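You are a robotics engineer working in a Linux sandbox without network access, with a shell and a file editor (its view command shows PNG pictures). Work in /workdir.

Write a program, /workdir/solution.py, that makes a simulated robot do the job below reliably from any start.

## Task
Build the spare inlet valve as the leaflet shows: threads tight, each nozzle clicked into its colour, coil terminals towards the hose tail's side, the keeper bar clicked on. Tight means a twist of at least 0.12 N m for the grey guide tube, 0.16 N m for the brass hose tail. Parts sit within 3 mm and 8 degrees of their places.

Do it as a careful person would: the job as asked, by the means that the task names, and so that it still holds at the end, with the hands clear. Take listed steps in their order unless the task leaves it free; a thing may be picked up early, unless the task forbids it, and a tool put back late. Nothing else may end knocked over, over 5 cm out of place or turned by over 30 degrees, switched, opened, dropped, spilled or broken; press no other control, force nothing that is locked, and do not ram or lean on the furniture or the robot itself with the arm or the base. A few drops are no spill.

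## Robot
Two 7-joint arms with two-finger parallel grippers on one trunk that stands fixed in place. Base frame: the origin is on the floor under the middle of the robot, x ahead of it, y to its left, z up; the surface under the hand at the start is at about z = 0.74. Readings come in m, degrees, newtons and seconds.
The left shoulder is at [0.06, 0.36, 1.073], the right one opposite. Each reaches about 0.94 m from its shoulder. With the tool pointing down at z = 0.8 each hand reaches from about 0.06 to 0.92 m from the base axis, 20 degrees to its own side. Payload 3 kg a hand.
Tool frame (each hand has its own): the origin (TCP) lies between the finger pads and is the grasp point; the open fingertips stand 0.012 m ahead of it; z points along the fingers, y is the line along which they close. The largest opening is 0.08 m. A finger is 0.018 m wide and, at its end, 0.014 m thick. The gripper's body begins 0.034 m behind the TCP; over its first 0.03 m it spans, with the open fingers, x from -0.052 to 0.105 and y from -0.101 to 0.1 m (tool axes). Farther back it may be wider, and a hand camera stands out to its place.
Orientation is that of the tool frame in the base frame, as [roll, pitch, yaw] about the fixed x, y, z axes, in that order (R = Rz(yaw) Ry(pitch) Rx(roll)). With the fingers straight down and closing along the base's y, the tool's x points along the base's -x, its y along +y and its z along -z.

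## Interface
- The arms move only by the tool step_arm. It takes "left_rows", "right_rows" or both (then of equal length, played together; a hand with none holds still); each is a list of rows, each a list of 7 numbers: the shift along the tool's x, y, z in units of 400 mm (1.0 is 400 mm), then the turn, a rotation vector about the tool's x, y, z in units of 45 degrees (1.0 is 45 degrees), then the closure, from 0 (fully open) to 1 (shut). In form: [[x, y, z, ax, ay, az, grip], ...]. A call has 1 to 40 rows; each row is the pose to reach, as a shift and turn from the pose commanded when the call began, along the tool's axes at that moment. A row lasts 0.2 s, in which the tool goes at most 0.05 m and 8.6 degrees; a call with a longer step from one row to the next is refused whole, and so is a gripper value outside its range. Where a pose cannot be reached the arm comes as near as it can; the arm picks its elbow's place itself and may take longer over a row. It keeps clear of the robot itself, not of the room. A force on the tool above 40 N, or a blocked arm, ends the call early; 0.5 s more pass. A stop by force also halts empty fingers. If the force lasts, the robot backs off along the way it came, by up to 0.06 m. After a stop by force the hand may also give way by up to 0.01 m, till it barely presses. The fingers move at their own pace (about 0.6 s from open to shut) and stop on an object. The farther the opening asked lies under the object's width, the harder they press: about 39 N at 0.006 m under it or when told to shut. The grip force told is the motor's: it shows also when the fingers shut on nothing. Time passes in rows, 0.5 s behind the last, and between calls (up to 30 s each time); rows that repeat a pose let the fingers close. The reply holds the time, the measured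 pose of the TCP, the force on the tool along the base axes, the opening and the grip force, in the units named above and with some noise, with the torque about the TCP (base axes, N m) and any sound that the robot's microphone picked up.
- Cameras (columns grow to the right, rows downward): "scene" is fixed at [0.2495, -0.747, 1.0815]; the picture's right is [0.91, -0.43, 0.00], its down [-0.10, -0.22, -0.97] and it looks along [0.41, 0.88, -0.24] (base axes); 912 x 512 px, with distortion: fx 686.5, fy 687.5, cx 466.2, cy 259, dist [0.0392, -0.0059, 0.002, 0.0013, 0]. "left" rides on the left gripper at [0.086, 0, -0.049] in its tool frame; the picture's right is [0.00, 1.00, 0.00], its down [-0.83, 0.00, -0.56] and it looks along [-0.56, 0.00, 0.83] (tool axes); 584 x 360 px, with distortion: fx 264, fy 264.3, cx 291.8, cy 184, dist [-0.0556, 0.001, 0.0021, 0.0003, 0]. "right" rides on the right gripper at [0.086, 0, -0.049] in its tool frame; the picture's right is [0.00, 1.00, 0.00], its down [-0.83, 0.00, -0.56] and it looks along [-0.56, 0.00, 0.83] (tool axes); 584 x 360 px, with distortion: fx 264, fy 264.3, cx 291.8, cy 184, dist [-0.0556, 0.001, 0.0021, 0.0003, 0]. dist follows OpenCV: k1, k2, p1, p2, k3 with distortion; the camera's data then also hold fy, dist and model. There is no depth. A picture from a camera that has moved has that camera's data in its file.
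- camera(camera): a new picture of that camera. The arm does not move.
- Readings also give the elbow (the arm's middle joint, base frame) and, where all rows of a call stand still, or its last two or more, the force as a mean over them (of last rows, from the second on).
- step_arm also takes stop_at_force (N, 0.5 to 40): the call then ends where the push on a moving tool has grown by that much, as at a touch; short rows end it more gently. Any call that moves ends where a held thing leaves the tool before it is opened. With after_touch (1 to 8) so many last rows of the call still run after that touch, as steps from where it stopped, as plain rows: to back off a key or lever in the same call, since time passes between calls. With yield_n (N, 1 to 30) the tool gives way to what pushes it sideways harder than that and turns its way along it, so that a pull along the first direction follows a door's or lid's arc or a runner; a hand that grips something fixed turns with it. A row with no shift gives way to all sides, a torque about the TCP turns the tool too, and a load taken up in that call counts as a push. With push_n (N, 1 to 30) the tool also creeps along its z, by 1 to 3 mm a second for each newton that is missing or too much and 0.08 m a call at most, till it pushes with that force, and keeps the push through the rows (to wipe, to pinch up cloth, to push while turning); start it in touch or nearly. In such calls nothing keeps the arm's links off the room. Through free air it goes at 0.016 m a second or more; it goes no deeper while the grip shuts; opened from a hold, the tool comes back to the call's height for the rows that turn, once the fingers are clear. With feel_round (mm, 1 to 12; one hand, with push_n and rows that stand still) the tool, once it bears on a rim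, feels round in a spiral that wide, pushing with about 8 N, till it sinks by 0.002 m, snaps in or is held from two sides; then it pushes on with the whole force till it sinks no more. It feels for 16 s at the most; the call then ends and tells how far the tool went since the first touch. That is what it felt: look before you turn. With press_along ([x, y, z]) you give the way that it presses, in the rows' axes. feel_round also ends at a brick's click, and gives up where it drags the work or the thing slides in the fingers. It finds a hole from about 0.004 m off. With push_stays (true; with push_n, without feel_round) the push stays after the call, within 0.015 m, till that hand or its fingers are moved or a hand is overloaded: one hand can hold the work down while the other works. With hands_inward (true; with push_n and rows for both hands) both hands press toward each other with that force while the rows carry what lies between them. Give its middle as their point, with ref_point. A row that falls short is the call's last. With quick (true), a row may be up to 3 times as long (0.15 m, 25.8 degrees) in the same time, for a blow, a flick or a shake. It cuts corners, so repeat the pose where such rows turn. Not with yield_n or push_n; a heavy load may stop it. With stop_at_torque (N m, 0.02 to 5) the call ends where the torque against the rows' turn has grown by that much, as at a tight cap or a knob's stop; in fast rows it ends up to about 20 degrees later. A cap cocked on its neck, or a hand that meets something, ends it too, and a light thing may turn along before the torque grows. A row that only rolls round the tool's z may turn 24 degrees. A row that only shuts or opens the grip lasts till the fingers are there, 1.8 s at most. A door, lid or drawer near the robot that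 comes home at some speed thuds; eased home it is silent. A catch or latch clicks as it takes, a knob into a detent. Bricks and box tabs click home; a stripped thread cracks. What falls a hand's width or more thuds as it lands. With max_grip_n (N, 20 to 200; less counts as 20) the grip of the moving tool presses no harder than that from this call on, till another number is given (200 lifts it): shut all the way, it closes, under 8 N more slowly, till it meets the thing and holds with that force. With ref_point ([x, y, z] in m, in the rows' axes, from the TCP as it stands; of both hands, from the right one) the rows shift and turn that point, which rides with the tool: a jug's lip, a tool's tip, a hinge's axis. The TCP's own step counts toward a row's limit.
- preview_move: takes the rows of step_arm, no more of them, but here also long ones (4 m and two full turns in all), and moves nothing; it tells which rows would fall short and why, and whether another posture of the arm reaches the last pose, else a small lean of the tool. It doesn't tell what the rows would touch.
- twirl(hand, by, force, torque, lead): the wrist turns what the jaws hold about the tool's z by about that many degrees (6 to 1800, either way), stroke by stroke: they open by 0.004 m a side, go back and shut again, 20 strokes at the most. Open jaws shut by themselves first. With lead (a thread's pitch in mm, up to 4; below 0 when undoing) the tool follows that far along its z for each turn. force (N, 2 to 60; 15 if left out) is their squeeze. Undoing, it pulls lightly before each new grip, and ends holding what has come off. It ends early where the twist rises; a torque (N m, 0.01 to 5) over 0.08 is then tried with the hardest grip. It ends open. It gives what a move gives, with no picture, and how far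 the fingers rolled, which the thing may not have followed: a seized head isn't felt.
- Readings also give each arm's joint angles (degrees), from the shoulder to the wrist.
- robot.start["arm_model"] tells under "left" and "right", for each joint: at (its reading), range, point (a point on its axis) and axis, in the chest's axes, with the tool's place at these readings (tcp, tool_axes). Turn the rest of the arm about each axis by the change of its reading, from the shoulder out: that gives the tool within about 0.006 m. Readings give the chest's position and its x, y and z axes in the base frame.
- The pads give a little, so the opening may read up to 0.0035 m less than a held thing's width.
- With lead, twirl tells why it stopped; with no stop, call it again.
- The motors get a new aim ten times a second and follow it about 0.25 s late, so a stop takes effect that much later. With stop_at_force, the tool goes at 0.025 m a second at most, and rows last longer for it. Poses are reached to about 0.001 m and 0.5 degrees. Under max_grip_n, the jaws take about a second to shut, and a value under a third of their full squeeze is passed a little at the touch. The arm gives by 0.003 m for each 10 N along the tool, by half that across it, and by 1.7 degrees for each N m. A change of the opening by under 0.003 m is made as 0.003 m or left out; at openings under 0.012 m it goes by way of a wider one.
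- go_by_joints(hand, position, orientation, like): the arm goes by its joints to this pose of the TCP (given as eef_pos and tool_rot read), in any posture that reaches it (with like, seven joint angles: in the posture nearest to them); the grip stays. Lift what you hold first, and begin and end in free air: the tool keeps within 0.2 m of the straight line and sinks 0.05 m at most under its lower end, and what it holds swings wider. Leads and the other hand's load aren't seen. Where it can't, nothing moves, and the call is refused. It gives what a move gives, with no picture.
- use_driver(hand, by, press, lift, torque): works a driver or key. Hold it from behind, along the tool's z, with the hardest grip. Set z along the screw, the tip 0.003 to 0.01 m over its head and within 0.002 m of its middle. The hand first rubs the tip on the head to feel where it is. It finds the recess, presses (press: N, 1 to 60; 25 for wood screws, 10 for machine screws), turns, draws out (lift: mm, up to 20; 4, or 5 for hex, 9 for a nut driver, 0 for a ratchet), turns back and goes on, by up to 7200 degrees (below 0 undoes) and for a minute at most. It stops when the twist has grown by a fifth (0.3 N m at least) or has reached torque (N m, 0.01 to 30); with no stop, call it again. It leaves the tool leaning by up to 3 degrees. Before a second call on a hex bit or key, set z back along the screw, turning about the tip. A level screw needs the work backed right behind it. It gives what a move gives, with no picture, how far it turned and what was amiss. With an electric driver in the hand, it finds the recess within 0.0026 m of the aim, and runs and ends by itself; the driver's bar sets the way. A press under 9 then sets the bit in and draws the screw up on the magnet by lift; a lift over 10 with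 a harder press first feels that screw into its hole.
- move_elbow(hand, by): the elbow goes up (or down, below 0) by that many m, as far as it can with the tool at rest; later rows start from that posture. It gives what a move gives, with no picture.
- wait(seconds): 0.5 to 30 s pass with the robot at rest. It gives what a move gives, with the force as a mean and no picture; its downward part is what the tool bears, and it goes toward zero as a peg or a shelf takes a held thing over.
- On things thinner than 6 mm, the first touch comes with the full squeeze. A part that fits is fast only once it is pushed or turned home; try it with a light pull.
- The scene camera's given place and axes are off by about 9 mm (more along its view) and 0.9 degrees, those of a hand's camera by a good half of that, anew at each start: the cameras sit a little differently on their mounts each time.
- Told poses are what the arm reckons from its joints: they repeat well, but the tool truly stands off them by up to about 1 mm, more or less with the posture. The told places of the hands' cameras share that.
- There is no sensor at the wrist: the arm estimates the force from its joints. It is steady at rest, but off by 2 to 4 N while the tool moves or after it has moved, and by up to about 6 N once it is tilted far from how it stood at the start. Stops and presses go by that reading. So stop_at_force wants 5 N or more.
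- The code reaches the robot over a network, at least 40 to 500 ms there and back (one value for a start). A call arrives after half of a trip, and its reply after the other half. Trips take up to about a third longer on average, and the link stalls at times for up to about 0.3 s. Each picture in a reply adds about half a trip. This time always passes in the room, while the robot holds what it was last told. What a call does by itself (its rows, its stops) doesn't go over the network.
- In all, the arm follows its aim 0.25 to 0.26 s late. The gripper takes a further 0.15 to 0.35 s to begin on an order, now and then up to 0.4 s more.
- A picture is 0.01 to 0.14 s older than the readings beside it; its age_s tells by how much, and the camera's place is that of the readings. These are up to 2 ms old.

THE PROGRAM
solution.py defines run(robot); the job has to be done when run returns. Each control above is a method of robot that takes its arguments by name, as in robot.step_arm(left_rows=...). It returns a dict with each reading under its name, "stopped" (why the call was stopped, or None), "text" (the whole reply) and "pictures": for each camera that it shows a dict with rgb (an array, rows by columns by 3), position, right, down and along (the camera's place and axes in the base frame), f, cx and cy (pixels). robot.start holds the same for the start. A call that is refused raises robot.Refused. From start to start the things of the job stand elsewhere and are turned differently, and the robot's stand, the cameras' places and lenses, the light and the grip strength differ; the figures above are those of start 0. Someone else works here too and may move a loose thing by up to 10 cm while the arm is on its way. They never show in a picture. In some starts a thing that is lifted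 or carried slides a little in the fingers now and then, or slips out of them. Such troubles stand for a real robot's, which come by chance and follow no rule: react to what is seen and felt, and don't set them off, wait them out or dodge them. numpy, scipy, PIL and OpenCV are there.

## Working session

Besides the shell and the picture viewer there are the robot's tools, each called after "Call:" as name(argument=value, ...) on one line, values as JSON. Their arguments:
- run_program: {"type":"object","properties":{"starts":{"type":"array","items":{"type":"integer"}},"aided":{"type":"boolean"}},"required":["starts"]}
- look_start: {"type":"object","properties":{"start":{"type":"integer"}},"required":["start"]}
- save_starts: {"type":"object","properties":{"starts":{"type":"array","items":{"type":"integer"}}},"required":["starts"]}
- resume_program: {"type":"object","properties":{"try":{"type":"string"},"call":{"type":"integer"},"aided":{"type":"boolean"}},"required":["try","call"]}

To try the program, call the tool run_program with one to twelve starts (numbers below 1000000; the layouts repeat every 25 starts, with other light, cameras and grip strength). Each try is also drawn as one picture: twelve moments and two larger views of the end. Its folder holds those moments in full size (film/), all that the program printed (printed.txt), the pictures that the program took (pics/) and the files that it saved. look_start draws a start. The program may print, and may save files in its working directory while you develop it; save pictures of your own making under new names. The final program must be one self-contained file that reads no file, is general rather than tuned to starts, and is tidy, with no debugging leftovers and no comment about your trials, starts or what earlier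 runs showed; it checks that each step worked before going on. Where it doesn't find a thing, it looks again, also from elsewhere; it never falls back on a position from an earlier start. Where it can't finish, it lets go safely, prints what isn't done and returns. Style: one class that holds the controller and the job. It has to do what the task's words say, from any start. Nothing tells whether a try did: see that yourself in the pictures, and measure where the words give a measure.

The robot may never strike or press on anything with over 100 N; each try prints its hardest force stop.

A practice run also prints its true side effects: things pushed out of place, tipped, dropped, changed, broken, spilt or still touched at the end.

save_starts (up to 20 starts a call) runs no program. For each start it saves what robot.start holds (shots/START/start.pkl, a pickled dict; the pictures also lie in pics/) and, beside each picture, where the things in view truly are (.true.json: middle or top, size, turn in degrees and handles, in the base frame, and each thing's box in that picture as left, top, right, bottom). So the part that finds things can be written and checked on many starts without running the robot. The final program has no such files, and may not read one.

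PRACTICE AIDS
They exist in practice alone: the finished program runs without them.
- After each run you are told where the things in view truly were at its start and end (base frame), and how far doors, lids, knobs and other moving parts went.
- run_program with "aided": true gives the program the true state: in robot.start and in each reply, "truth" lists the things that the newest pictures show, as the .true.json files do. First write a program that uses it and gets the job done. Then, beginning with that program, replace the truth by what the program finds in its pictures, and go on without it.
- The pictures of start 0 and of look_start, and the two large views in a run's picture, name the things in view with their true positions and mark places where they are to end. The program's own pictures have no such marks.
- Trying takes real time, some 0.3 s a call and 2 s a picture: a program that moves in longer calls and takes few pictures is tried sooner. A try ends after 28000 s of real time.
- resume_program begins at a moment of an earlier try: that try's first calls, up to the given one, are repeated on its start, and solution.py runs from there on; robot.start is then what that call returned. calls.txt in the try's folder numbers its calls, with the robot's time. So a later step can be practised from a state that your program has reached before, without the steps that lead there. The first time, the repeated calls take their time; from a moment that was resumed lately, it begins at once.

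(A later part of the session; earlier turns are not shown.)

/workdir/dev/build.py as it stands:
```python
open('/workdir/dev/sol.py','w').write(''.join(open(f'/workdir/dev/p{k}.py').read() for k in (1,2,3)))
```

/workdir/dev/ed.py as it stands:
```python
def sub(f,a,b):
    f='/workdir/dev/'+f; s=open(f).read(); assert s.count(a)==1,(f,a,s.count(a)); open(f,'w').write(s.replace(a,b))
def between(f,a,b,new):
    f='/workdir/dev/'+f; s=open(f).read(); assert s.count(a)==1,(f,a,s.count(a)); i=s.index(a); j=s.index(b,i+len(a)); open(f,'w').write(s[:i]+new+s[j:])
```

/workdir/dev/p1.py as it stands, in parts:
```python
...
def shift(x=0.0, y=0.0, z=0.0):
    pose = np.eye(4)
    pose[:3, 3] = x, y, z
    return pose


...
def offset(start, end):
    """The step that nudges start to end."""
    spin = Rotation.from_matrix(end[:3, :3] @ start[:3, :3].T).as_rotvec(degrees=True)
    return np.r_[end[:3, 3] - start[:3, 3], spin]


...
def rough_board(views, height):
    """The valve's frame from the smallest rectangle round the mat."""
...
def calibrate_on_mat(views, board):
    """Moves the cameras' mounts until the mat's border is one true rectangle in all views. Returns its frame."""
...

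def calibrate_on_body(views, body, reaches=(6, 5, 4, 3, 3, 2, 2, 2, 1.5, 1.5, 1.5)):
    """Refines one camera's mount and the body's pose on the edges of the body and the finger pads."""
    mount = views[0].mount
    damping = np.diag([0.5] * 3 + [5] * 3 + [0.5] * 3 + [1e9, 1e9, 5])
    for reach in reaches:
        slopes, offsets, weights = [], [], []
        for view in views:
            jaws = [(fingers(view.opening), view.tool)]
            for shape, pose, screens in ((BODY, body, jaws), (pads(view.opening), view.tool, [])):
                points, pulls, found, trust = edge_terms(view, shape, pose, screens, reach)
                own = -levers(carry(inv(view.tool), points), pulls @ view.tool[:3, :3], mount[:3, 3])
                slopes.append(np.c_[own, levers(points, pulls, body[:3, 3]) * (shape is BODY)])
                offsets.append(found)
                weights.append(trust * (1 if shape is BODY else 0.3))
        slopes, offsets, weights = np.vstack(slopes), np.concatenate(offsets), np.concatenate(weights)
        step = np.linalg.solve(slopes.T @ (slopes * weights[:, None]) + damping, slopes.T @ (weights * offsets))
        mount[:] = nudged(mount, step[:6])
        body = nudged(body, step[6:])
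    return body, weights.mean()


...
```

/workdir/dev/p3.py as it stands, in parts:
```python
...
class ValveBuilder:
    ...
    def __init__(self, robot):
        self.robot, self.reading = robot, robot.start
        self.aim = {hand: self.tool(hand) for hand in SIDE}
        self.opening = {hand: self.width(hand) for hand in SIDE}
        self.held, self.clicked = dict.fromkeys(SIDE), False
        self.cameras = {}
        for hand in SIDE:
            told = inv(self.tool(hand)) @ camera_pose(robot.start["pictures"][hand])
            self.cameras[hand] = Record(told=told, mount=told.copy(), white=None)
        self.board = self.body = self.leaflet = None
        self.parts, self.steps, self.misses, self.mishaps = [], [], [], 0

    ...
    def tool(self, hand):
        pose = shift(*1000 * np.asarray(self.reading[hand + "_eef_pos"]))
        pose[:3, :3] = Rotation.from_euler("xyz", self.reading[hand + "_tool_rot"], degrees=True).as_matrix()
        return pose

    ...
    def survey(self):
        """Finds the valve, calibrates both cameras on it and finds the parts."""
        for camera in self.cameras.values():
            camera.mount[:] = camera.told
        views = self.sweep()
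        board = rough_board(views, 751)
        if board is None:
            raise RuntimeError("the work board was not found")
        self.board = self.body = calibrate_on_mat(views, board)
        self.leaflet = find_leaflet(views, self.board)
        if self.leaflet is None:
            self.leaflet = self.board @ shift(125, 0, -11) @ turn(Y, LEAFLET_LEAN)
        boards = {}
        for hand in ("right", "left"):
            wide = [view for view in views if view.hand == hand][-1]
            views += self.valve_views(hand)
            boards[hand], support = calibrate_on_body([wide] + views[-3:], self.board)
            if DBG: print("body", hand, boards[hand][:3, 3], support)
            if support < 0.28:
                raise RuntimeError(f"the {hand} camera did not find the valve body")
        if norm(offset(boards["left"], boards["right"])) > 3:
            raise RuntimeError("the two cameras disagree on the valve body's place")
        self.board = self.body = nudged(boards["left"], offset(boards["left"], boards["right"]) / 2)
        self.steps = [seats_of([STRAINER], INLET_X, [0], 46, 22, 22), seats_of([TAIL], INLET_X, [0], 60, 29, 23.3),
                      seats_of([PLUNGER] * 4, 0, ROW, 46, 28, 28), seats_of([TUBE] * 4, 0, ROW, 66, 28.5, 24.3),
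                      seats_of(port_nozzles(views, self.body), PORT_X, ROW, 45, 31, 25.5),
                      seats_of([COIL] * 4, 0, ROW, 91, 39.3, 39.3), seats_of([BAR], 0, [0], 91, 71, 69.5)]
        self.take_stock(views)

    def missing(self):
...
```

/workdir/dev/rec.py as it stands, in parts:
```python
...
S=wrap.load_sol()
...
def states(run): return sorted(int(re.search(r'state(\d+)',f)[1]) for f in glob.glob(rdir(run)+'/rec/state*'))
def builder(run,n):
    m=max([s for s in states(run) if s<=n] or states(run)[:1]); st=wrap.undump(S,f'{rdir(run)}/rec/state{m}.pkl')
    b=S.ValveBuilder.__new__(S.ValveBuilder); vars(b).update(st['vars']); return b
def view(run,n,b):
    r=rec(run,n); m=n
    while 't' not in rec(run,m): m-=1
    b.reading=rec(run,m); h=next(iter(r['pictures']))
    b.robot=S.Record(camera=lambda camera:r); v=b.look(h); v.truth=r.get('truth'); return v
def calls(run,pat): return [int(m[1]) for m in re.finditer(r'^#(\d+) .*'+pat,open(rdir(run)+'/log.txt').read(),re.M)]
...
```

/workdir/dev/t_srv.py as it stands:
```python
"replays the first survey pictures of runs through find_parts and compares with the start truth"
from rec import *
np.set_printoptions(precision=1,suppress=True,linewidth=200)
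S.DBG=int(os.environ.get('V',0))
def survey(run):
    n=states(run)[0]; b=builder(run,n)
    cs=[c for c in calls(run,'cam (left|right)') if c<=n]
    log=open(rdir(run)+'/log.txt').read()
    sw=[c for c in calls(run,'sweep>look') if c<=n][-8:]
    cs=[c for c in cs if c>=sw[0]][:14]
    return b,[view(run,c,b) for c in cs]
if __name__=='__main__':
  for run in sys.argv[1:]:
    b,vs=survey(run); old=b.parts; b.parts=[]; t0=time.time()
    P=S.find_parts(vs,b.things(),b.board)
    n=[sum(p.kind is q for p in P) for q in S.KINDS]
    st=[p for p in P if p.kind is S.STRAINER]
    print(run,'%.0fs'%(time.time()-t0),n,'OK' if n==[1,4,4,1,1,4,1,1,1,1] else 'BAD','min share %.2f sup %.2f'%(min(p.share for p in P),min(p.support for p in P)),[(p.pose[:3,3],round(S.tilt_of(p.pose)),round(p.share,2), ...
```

```bash
cd /workdir/dev; cat > t_y.py <<'EOF'
from t_srv import *
S.DBG=0
for run in ('029_start39','024_start15','025_start52','029_start48','027_start59'):
    st=states(run); b=builder(run,st[0]); good=builder(run,st[-1])
    for c in b.cameras.values(): c.mount[:]=c.told
    vs=[view(run,c,b) for c in calls(run,'cam (left|right)')[:14]]
    B=S.calibrate_on_mat(vs[:8],S.rough_board(vs[:8],751))
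    for h in S.SIDE:
        c=b.cameras[h]; Bb=B; print(run,h,end=' ')
        for k in range(3):
            Bb,s=S.calibrate_on_body([v for v in vs if v.hand==h][-4:],Bb); print('|',S.offset(c.told,c.mount),Bb[:3,3],'%.3f'%s,end=' ')
        print()
EOF
python t_y.py
```

```text
029_start39 left | [-3.1  0.5  4.7 -0.1 -0.2  0.4] [658.  -40.2 750.9] 0.507 | [-3.1  0.5  4.7 -0.1 -0.2  0.4] [658.  -40.2 750.9] 0.508 | [-3.1  0.5  4.7 -0.1 -0.2  0.4] [658.  -40.2 750.9] 0.508 
029_start39 right | [ 0.1  1.7  3.9 -0.2 -0.3 -0.2] [658.8 -41.8 752.3] 0.459 | [ 0.1  1.7  3.9 -0.2 -0.3 -0.2] [658.8 -41.8 752.3] 0.459 | [ 0.1  1.7  3.9 -0.2 -0.3 -0.2] [658.8 -41.8 752.3] 0.459 
024_start15 left | [ 9.5 -0.9 -7.9  0.1 -0.1 -0.4] [657.7 -90.3 751.3] 0.452 | [ 9.5 -0.9 -7.9  0.1 -0.1 -0.4] [657.7 -90.3 751.3] 0.452 | [ 9.5 -0.9 -7.9  0.1 -0.1 -0.4] [657.7 -90.3 751.3] 0.451 
024_start15 right | [-0.7  1.3  2.8 -0.3  0.6 -0.2] [658.5 -90.5 751. ] 0.557 | [-0.7  1.3  2.8 -0.3  0.6 -0.2] [658.5 -90.5 751. ] 0.557 | [-0.7  1.3  2.8 -0.3  0.6 -0.2] [658.5 -90.5 751. ] 0.557 
025_start52 left | [ 0.7 -0.9 -1.2  1.  -0.5  0.3] [658.2 -39.6 751. ] 0.541 | [ 0.7 -0.9 -1.2  1.  -0.5  0.3] [658.2 -39.6 751. ] 0.541 | [ 0.7 -0.9 -1.2  1.  -0.5  0.3] [658.2 -39.6 751. ] 0.541 
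025_start52 right | [ 1.9 -1.9 -4.7  0.6  0.4 -0.3] [658.2 -40.8 750.4] 0.436 | [ 1.9 -1.9 -4.7  0.6  0.4 -0.3] [658.2 -40.8 750.4] 0.436 | [ 1.9 -1.9 -4.6  0.6  0.4 -0.2] [658.2 -40.8 750.4] 0.436 
029_start48 left | [-5.8  4.5  4.5  0.3  0.   0.1] [658.1  60.2 751. ] 0.455 | [-5.8  4.5  4.5  0.3  0.   0.1] [658.1  60.2 751. ] 0.455 | [-5.8  4.5  4.5  0.3  0.   0.1] [658.1  60.2 751. ] 0.455 
029_start48 right | [ 7.1  0.6 -4.7 -0.2 -0.1 -0.1] [657.8  60.8 751.9] 0.546 | [ 7.1  0.6 -4.7 -0.3 -0.1 -0.1] [657.8  60.8 751.9] 0.546 | [ 7.1  0.6 -4.7 -0.3 -0.1 -0.1] [657.8  60.8 751.9] 0.545 
027_start59 left | [-0.9  4.2 -1.2 -0.5 -0.1  0.2] [707.9 -40.  750.9] 0.525 | [-0.9  4.2 -1.2 -0.5 -0.1  0.2] [707.9 -40.  750.9] 0.525 | [-0.9  4.2 -1.2 -0.5 -0.1  0.2] [707.9 -40.  750.9] 0.525 
027_start59 right | [-5.9 -3.3  1.1 -0.2 -0.2 -0.1] [708.8 -40.2 751.2] 0.470 | [-5.9 -3.3  1.1 -0.2 -0.2 -0.1] [708.8 -40.2 751.2] 0.470 | [-5.9 -3.3  1.1 -0.2 -0.2 -0.1] [708.8 -40.2 751.2] 0.470 
```

```bash
cd /workdir/dev; python - <<'EOF'
from ed import *
sub('p1.py','''    damping = np.diag([0.5] * 3 + [5] * 3 + [0.5] * 3 + [1e9, 1e9, 5])
    for reach in reaches:
''','''    for reach in (6, 5, 4, 3, 3, 2, 2, 2, 1.5, 1.5, 1.5):
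        damping = np.diag([0.5] * 3 + [5] * 3 + [0.5, 0.5, 1e9 if reach > 2 else 0.5, 1e9, 1e9, 5])
''')
sub('p1.py','def calibrate_on_body(views, body, reaches=(6, 5, 4, 3, 3, 2, 2, 2, 1.5, 1.5, 1.5)):','def calibrate_on_body(views, body):')
EOF
cat > t_y.py <<'EOF'
from t_srv import *
S.DBG=0
for run in sys.argv[1:]:
    st=states(run); b=builder(run,st[0]); good=builder(run,st[-1])
    for c in b.cameras.values(): c.mount[:]=c.told
    vs=[view(run,c,b) for c in calls(run,'cam (left|right)')[:14]]
    B=S.calibrate_on_mat(vs[:8],S.rough_board(vs[:8],751)); print(run[4:],end=' '); Bs=[]
    for h in S.SIDE:
        c=b.cameras[h]; Bb,s=S.calibrate_on_body([v for v in vs if v.hand==h][-4:],B); Bs.append(Bb); print('| z %.1f d %.1f %.2f'%(Bb[2,3],S.norm(S.offset(good.cameras[h].mount,c.mount)),s),end=' ')
    print('apart %.1f'%S.norm(S.offset(*Bs)))
EOF
R=$(cd ../runs; ls -d 02[4-79]_* | while read r; do [ -d $r/rec ] && echo $r; done); python t_y.py $R | paste - -
```

```text
start15 | z 751.3 d 0.0 0.45 | z 751.0 d 0.0 0.56 apart 1.0	start16 | z 751.0 d 0.0 0.54 | z 750.9 d 0.0 0.56 apart 0.5
start17 | z 751.4 d 0.1 0.53 | z 750.6 d 0.0 0.51 apart 1.3	start37 | z 750.9 d 0.0 0.52 | z 751.2 d 0.0 0.54 apart 1.2
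start56 | z 751.4 d 0.0 0.52 | z 751.3 d 0.0 0.55 apart 0.2	start58 | z 751.0 d 0.0 0.55 | z 751.0 d 0.0 0.55 apart 1.3
start32 | z 750.1 d 0.1 0.56 | z 751.3 d 0.0 0.56 apart 1.3	start41 | z 750.7 d 0.0 0.54 | z 750.5 d 0.0 0.54 apart 0.3
start50 | z 750.5 d 0.1 0.53 | z 750.7 d 0.0 0.55 apart 0.4	start51 | z 750.5 d 0.0 0.55 | z 750.8 d 0.0 0.55 apart 0.9
start52 | z 751.0 d 0.0 0.54 | z 750.4 d 0.0 0.43 apart 1.4	start53 | z 751.1 d 0.0 0.57 | z 750.8 d 0.0 0.54 apart 0.6
start34 | z 750.8 d 0.0 0.47 | z 751.4 d 0.0 0.54 apart 1.0	start36 | z 751.6 d 0.0 0.54 | z 751.5 d 0.0 0.54 apart 0.5
start54 | z 751.0 d 0.0 0.50 | z 750.5 d 0.0 0.51 apart 1.7	start55 | z 750.9 d 0.0 0.56 | z 751.3 d 0.0 0.53 apart 2.4
start60 | z 751.1 d 0.0 0.52 | z 750.9 d 0.0 0.54 apart 0.8	start77 | z 751.4 d 0.1 0.54 | z 750.8 d 0.0 0.54 apart 1.8
start57 | z 750.2 d 0.4 0.48 | z 751.0 d 0.0 0.57 apart 1.2	start59 | z 750.9 d 0.0 0.52 | z 751.2 d 0.0 0.47 apart 1.0
start61 | z 750.8 d 0.0 0.50 | z 751.0 d 0.0 0.48 apart 0.5	start62 | z 751.0 d 0.0 0.53 | z 751.1 d 0.0 0.53 apart 0.6
start79 | z 751.1 d 0.0 0.54 | z 750.8 d 0.0 0.52 apart 0.5	start80 | z 751.4 d 0.1 0.55 | z 751.0 d 0.0 0.55 apart 0.8
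start23 | z 751.3 d 0.0 0.54 | z 750.7 d 0.0 0.52 apart 1.5	start38 | z 750.7 d 0.0 0.50 | z 750.9 d 0.0 0.57 apart 1.3
start39 | z 750.9 d 0.4 0.51 | z 750.7 d 0.3 0.47 apart 1.8	start43 | z 751.1 d 0.0 0.55 | z 750.7 d 0.0 0.54 apart 0.7
start48 | z 751.0 d 0.0 0.46 | z 751.8 d 0.1 0.54 apart 1.1	
```

```bash
cd /workdir/dev; python - <<'EOF'
from ed import *
sub('p3.py','''        self.robot, self.reading = robot, robot.start
''','''        self.robot, self.reading = robot, robot.start
        self.bias = {hand: np.zeros(3) for hand in SIDE}
''')
sub('p3.py','''        pose = shift(*1000 * np.asarray(self.reading[hand + "_eef_pos"]))
''','''        """The tool's pose, less the bias by which this arm's readings differ from the other's at the valve."""
        pose = shift(*1000 * np.asarray(self.reading[hand + "_eef_pos"]) - self.bias[hand])
''')
sub('p3.py','''boards["right"])) > 3:''','''boards["right"])) > 4.5:''')
sub('p3.py','''boards["right"]) / 2)
''','''boards["right"]) / 2)
        for hand, board in boards.items():
            bias = board[:3, 3] - self.board[:3, 3]
            self.bias[hand] += bias
            for pose in [self.aim[hand]] + [view.tool for view in views if view.hand == hand]:
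                pose[:3, 3] -= bias
''')
sub('rec.py',"vars(b).update(st['vars']); return b","b.bias={h:np.zeros(3) for h in S.SIDE}; vars(b).update(st['vars']); return b")
EOF
cd ..; for r in 027_start57 029_start23; do echo $r; grep -E "^body|^review body|^route .*nozzle|^handover|^foot|^click|^Mishap" runs/$r/log.txt | awk '/^body/{print} /^review body/{rb=$0} /nozzle/{if(!s)print rb; s=1} s&&!/^route coil/{print} /^route coil/{s=0}' | head -36 | cut -c1-130; done
```

```text
027_start57
body right [707.44  60.43 750.98] 0.57
body left [708.11  60.14 749.76] 0.48
review body [-0.45  0.02  0.43] 0.46
route red nozzle [ 634.12 -269.99  747.05] 91.73 7.08 right  handover seat
handover [ 627.81 -149.84  813.42] [ 1.81 -0.31  0.2  -0.45  4.21 -1.55] 0.96 0.41
foot [1.85] [0.4 0. ]
click False 5.25
click False 4.66
Mishap: the red nozzle did not go into its seat.
review body [ 0.08 -0.1  -0.15] 0.47
route red nozzle [ 591.5  -135.2   757.94] 91.4 1.64 right  handover seat
handover [ 628.08 -149.86  812.88] [ 0.49 -0.5   1.53 -0.15  3.17 -0.71] 0.95 0.38
foot [0.25] [0.7 0.1]
click True -0.65
route blue nozzle [ 602.46 -285.02  747.09] 91.86 13.01 right rough  
route blue nozzle [ 580.68 -143.17  757.97] 91.51 1.4 right  handover seat
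handover [ 627.69 -149.68  813.51] [ 1.88 -0.4   1.51 -0.13 -0.02  0.11] 0.97 0.43
foot [2.05] [-0.4 -0.2]
click False 5.25
click False 3.46
Mishap: the blue nozzle did not go into its seat.
review body [ 0.32  0.03 -0.12] 0.49
route blue nozzle [ 602.6  -148.07  758.35] 92.63 1.04 left  handover seat
handover [ 668.   -149.66  823.82] [-2.12 -0.2  -0.79 -0.17 -0.55 -0.76] 0.96 0.48
foot [0.65] [ 0.2 -0.4]
click True 0.45
route green nozzle [ 584.48 -266.25  747.34] 92.63 15.41 right rough  
route green nozzle [ 580.62 -142.89  757.99] 91.55 1.38 right  handover seat
handover [ 607.41 -149.4   806.73] [ 0.94 -0.36  1.1  -0.04  1.65  1.08] 0.95 0.38
foot [-0.05] [0.7 0.1]
click True -0.15
route yellow nozzle [ 575.49 -232.78  757.55] 90.24 18.28 right rough  
route yellow nozzle [ 584.9  -148.64  758.01] 91.62 1.36 right  handover seat
handover [ 608.1  -149.72  807.53] [ 1.68 -0.04  1.76  0.03 -0.57  1.59] 0.95 0.54
foot [-1.05] [ 0.6 -0.5]
click True -0.35
029_start23
body right [657.03  60.69 750.73] 0.52
body left [658.1   59.71 751.31] 0.54
review body [-1.3   0.23  0.02] 0.51
route green nozzle [ 560.93 -276.06  747.98] 92.59 5.05 right  handover seat
handover [ 737.9  -120.03  821.8 ] [ 0.33 -0.61  0.27 -0.29 -0.42  0.14] 0.94 0.46
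foot [0.79] [ 0.7 -0.5]
click True 0.59
route yellow nozzle [ 489.67 -264.73  746.63] 86.81 14.56 left rough  
route yellow nozzle [519.53 231.77 758.83] 92.15 2.08 left  handover seat
handover [ 737.   -150.07  800.6 ] [ 1.62 -0.53 -0.65 -0.39 -2.94 -1.24] 0.97 0.53
foot [-1.41] [0.  0.5]
click True -1.71
route blue nozzle [ 781.97 -177.2   746.91] 88.61 22.23 right rough  
route blue nozzle [535.74 241.68 758.4 ] 90.84 2.37 left  handover seat
handover [ 736.89 -150.47  805.14] [ 1.92 -0.48 -1.72 -0.42 -1.33 -2.12] 0.95 0.51
foot [1.39] [ 0.2 -0.5]
click False 6.39
click False 5.9
Mishap: the blue nozzle did not go into its seat.
review body [ 1.61 -0.46  0.31] 0.47
route blue nozzle [530.74 197.21 750.98] 0.0 1.1 left   seat
foot [1.39] [0.1 0. ]
click True -0.31
route red nozzle [ 684.68 -259.24  746.97] 89.06 21.72 right rough  
route red nozzle [529.   241.06 758.14] 90.08 2.51 left  handover seat
handover [577.62 240.72 801.74] [ 0.26 -0.94 -0.32  0.03 -0.55  0.04] 0.95 0.48
foot [-0.31] [-0.2  0.6]
click True -0.51
review body [-1.19  0.98 -0.2 ] 0.42
foot [0.89] [0.5 0.3]
foot [-0.11] [ 1.  -1.1]
foot [0.39] [ 0.3 -0.9]
handover [ 657.34 -150.38  825.07] [ 1.61 -0.63  0.13  0.05 -0.12  0.22] 0.88 0.62
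handover [737.9  60.5 881.1] [-0.24 -1.41 -2.08 -0.55 -0.2  -1.2 ] 0.86 0.51
foot [-0.31] [0.6 0.5]
review body [-0.66  0.43  0.13] 0.4
```

```bash
cd /workdir; ls dev; cat dev/cfg.json; cat solution.py; wc -l dev/p?.py
```

```text
__pycache__
ba.py
base.py
build.py
c.sh
cal2.pkl
cal2b.pkl
cal2c.pkl
cals.pkl
cfg.json
data.py
ed.py
final.py
lg.sh
lm.sh
locs.py
m_body.py
m_dots.py
m_fing.py
m_parts.py
m_parts2.py
meas.py
p1.017
p1.023
p1.027
p1.py
p2.017
p2.023
p2.027
p2.py
p3.017
p3.023
p3.027
p3.py
picrun.py
pr1.py
pr_wait.py
rec.py
replay.py
rj.py
rv.py
s.sh
sol.py
stub.py
t_all.py
t_cal.py
t_cal2.py
t_col.py
t_det.py
t_dim.py
t_held.py
t_ho.py
t_insp.py
t_lab.py
t_leaf.py
t_leaf2.py
t_loc.py
t_mc.py
t_one.py
t_plan.py
t_post.py
t_rev.py
t_show.py
t_srv.py
t_top.py
t_why.py
t_x.py
t_x2.py
t_y.py
tt.py
view.py
wrap.py
{"mishaps":8}
import sys; sys.path.insert(0,'/workdir/dev')
from wrap import run
  805 dev/p1.py
  218 dev/p2.py
  820 dev/p3.py
 1843 total
```

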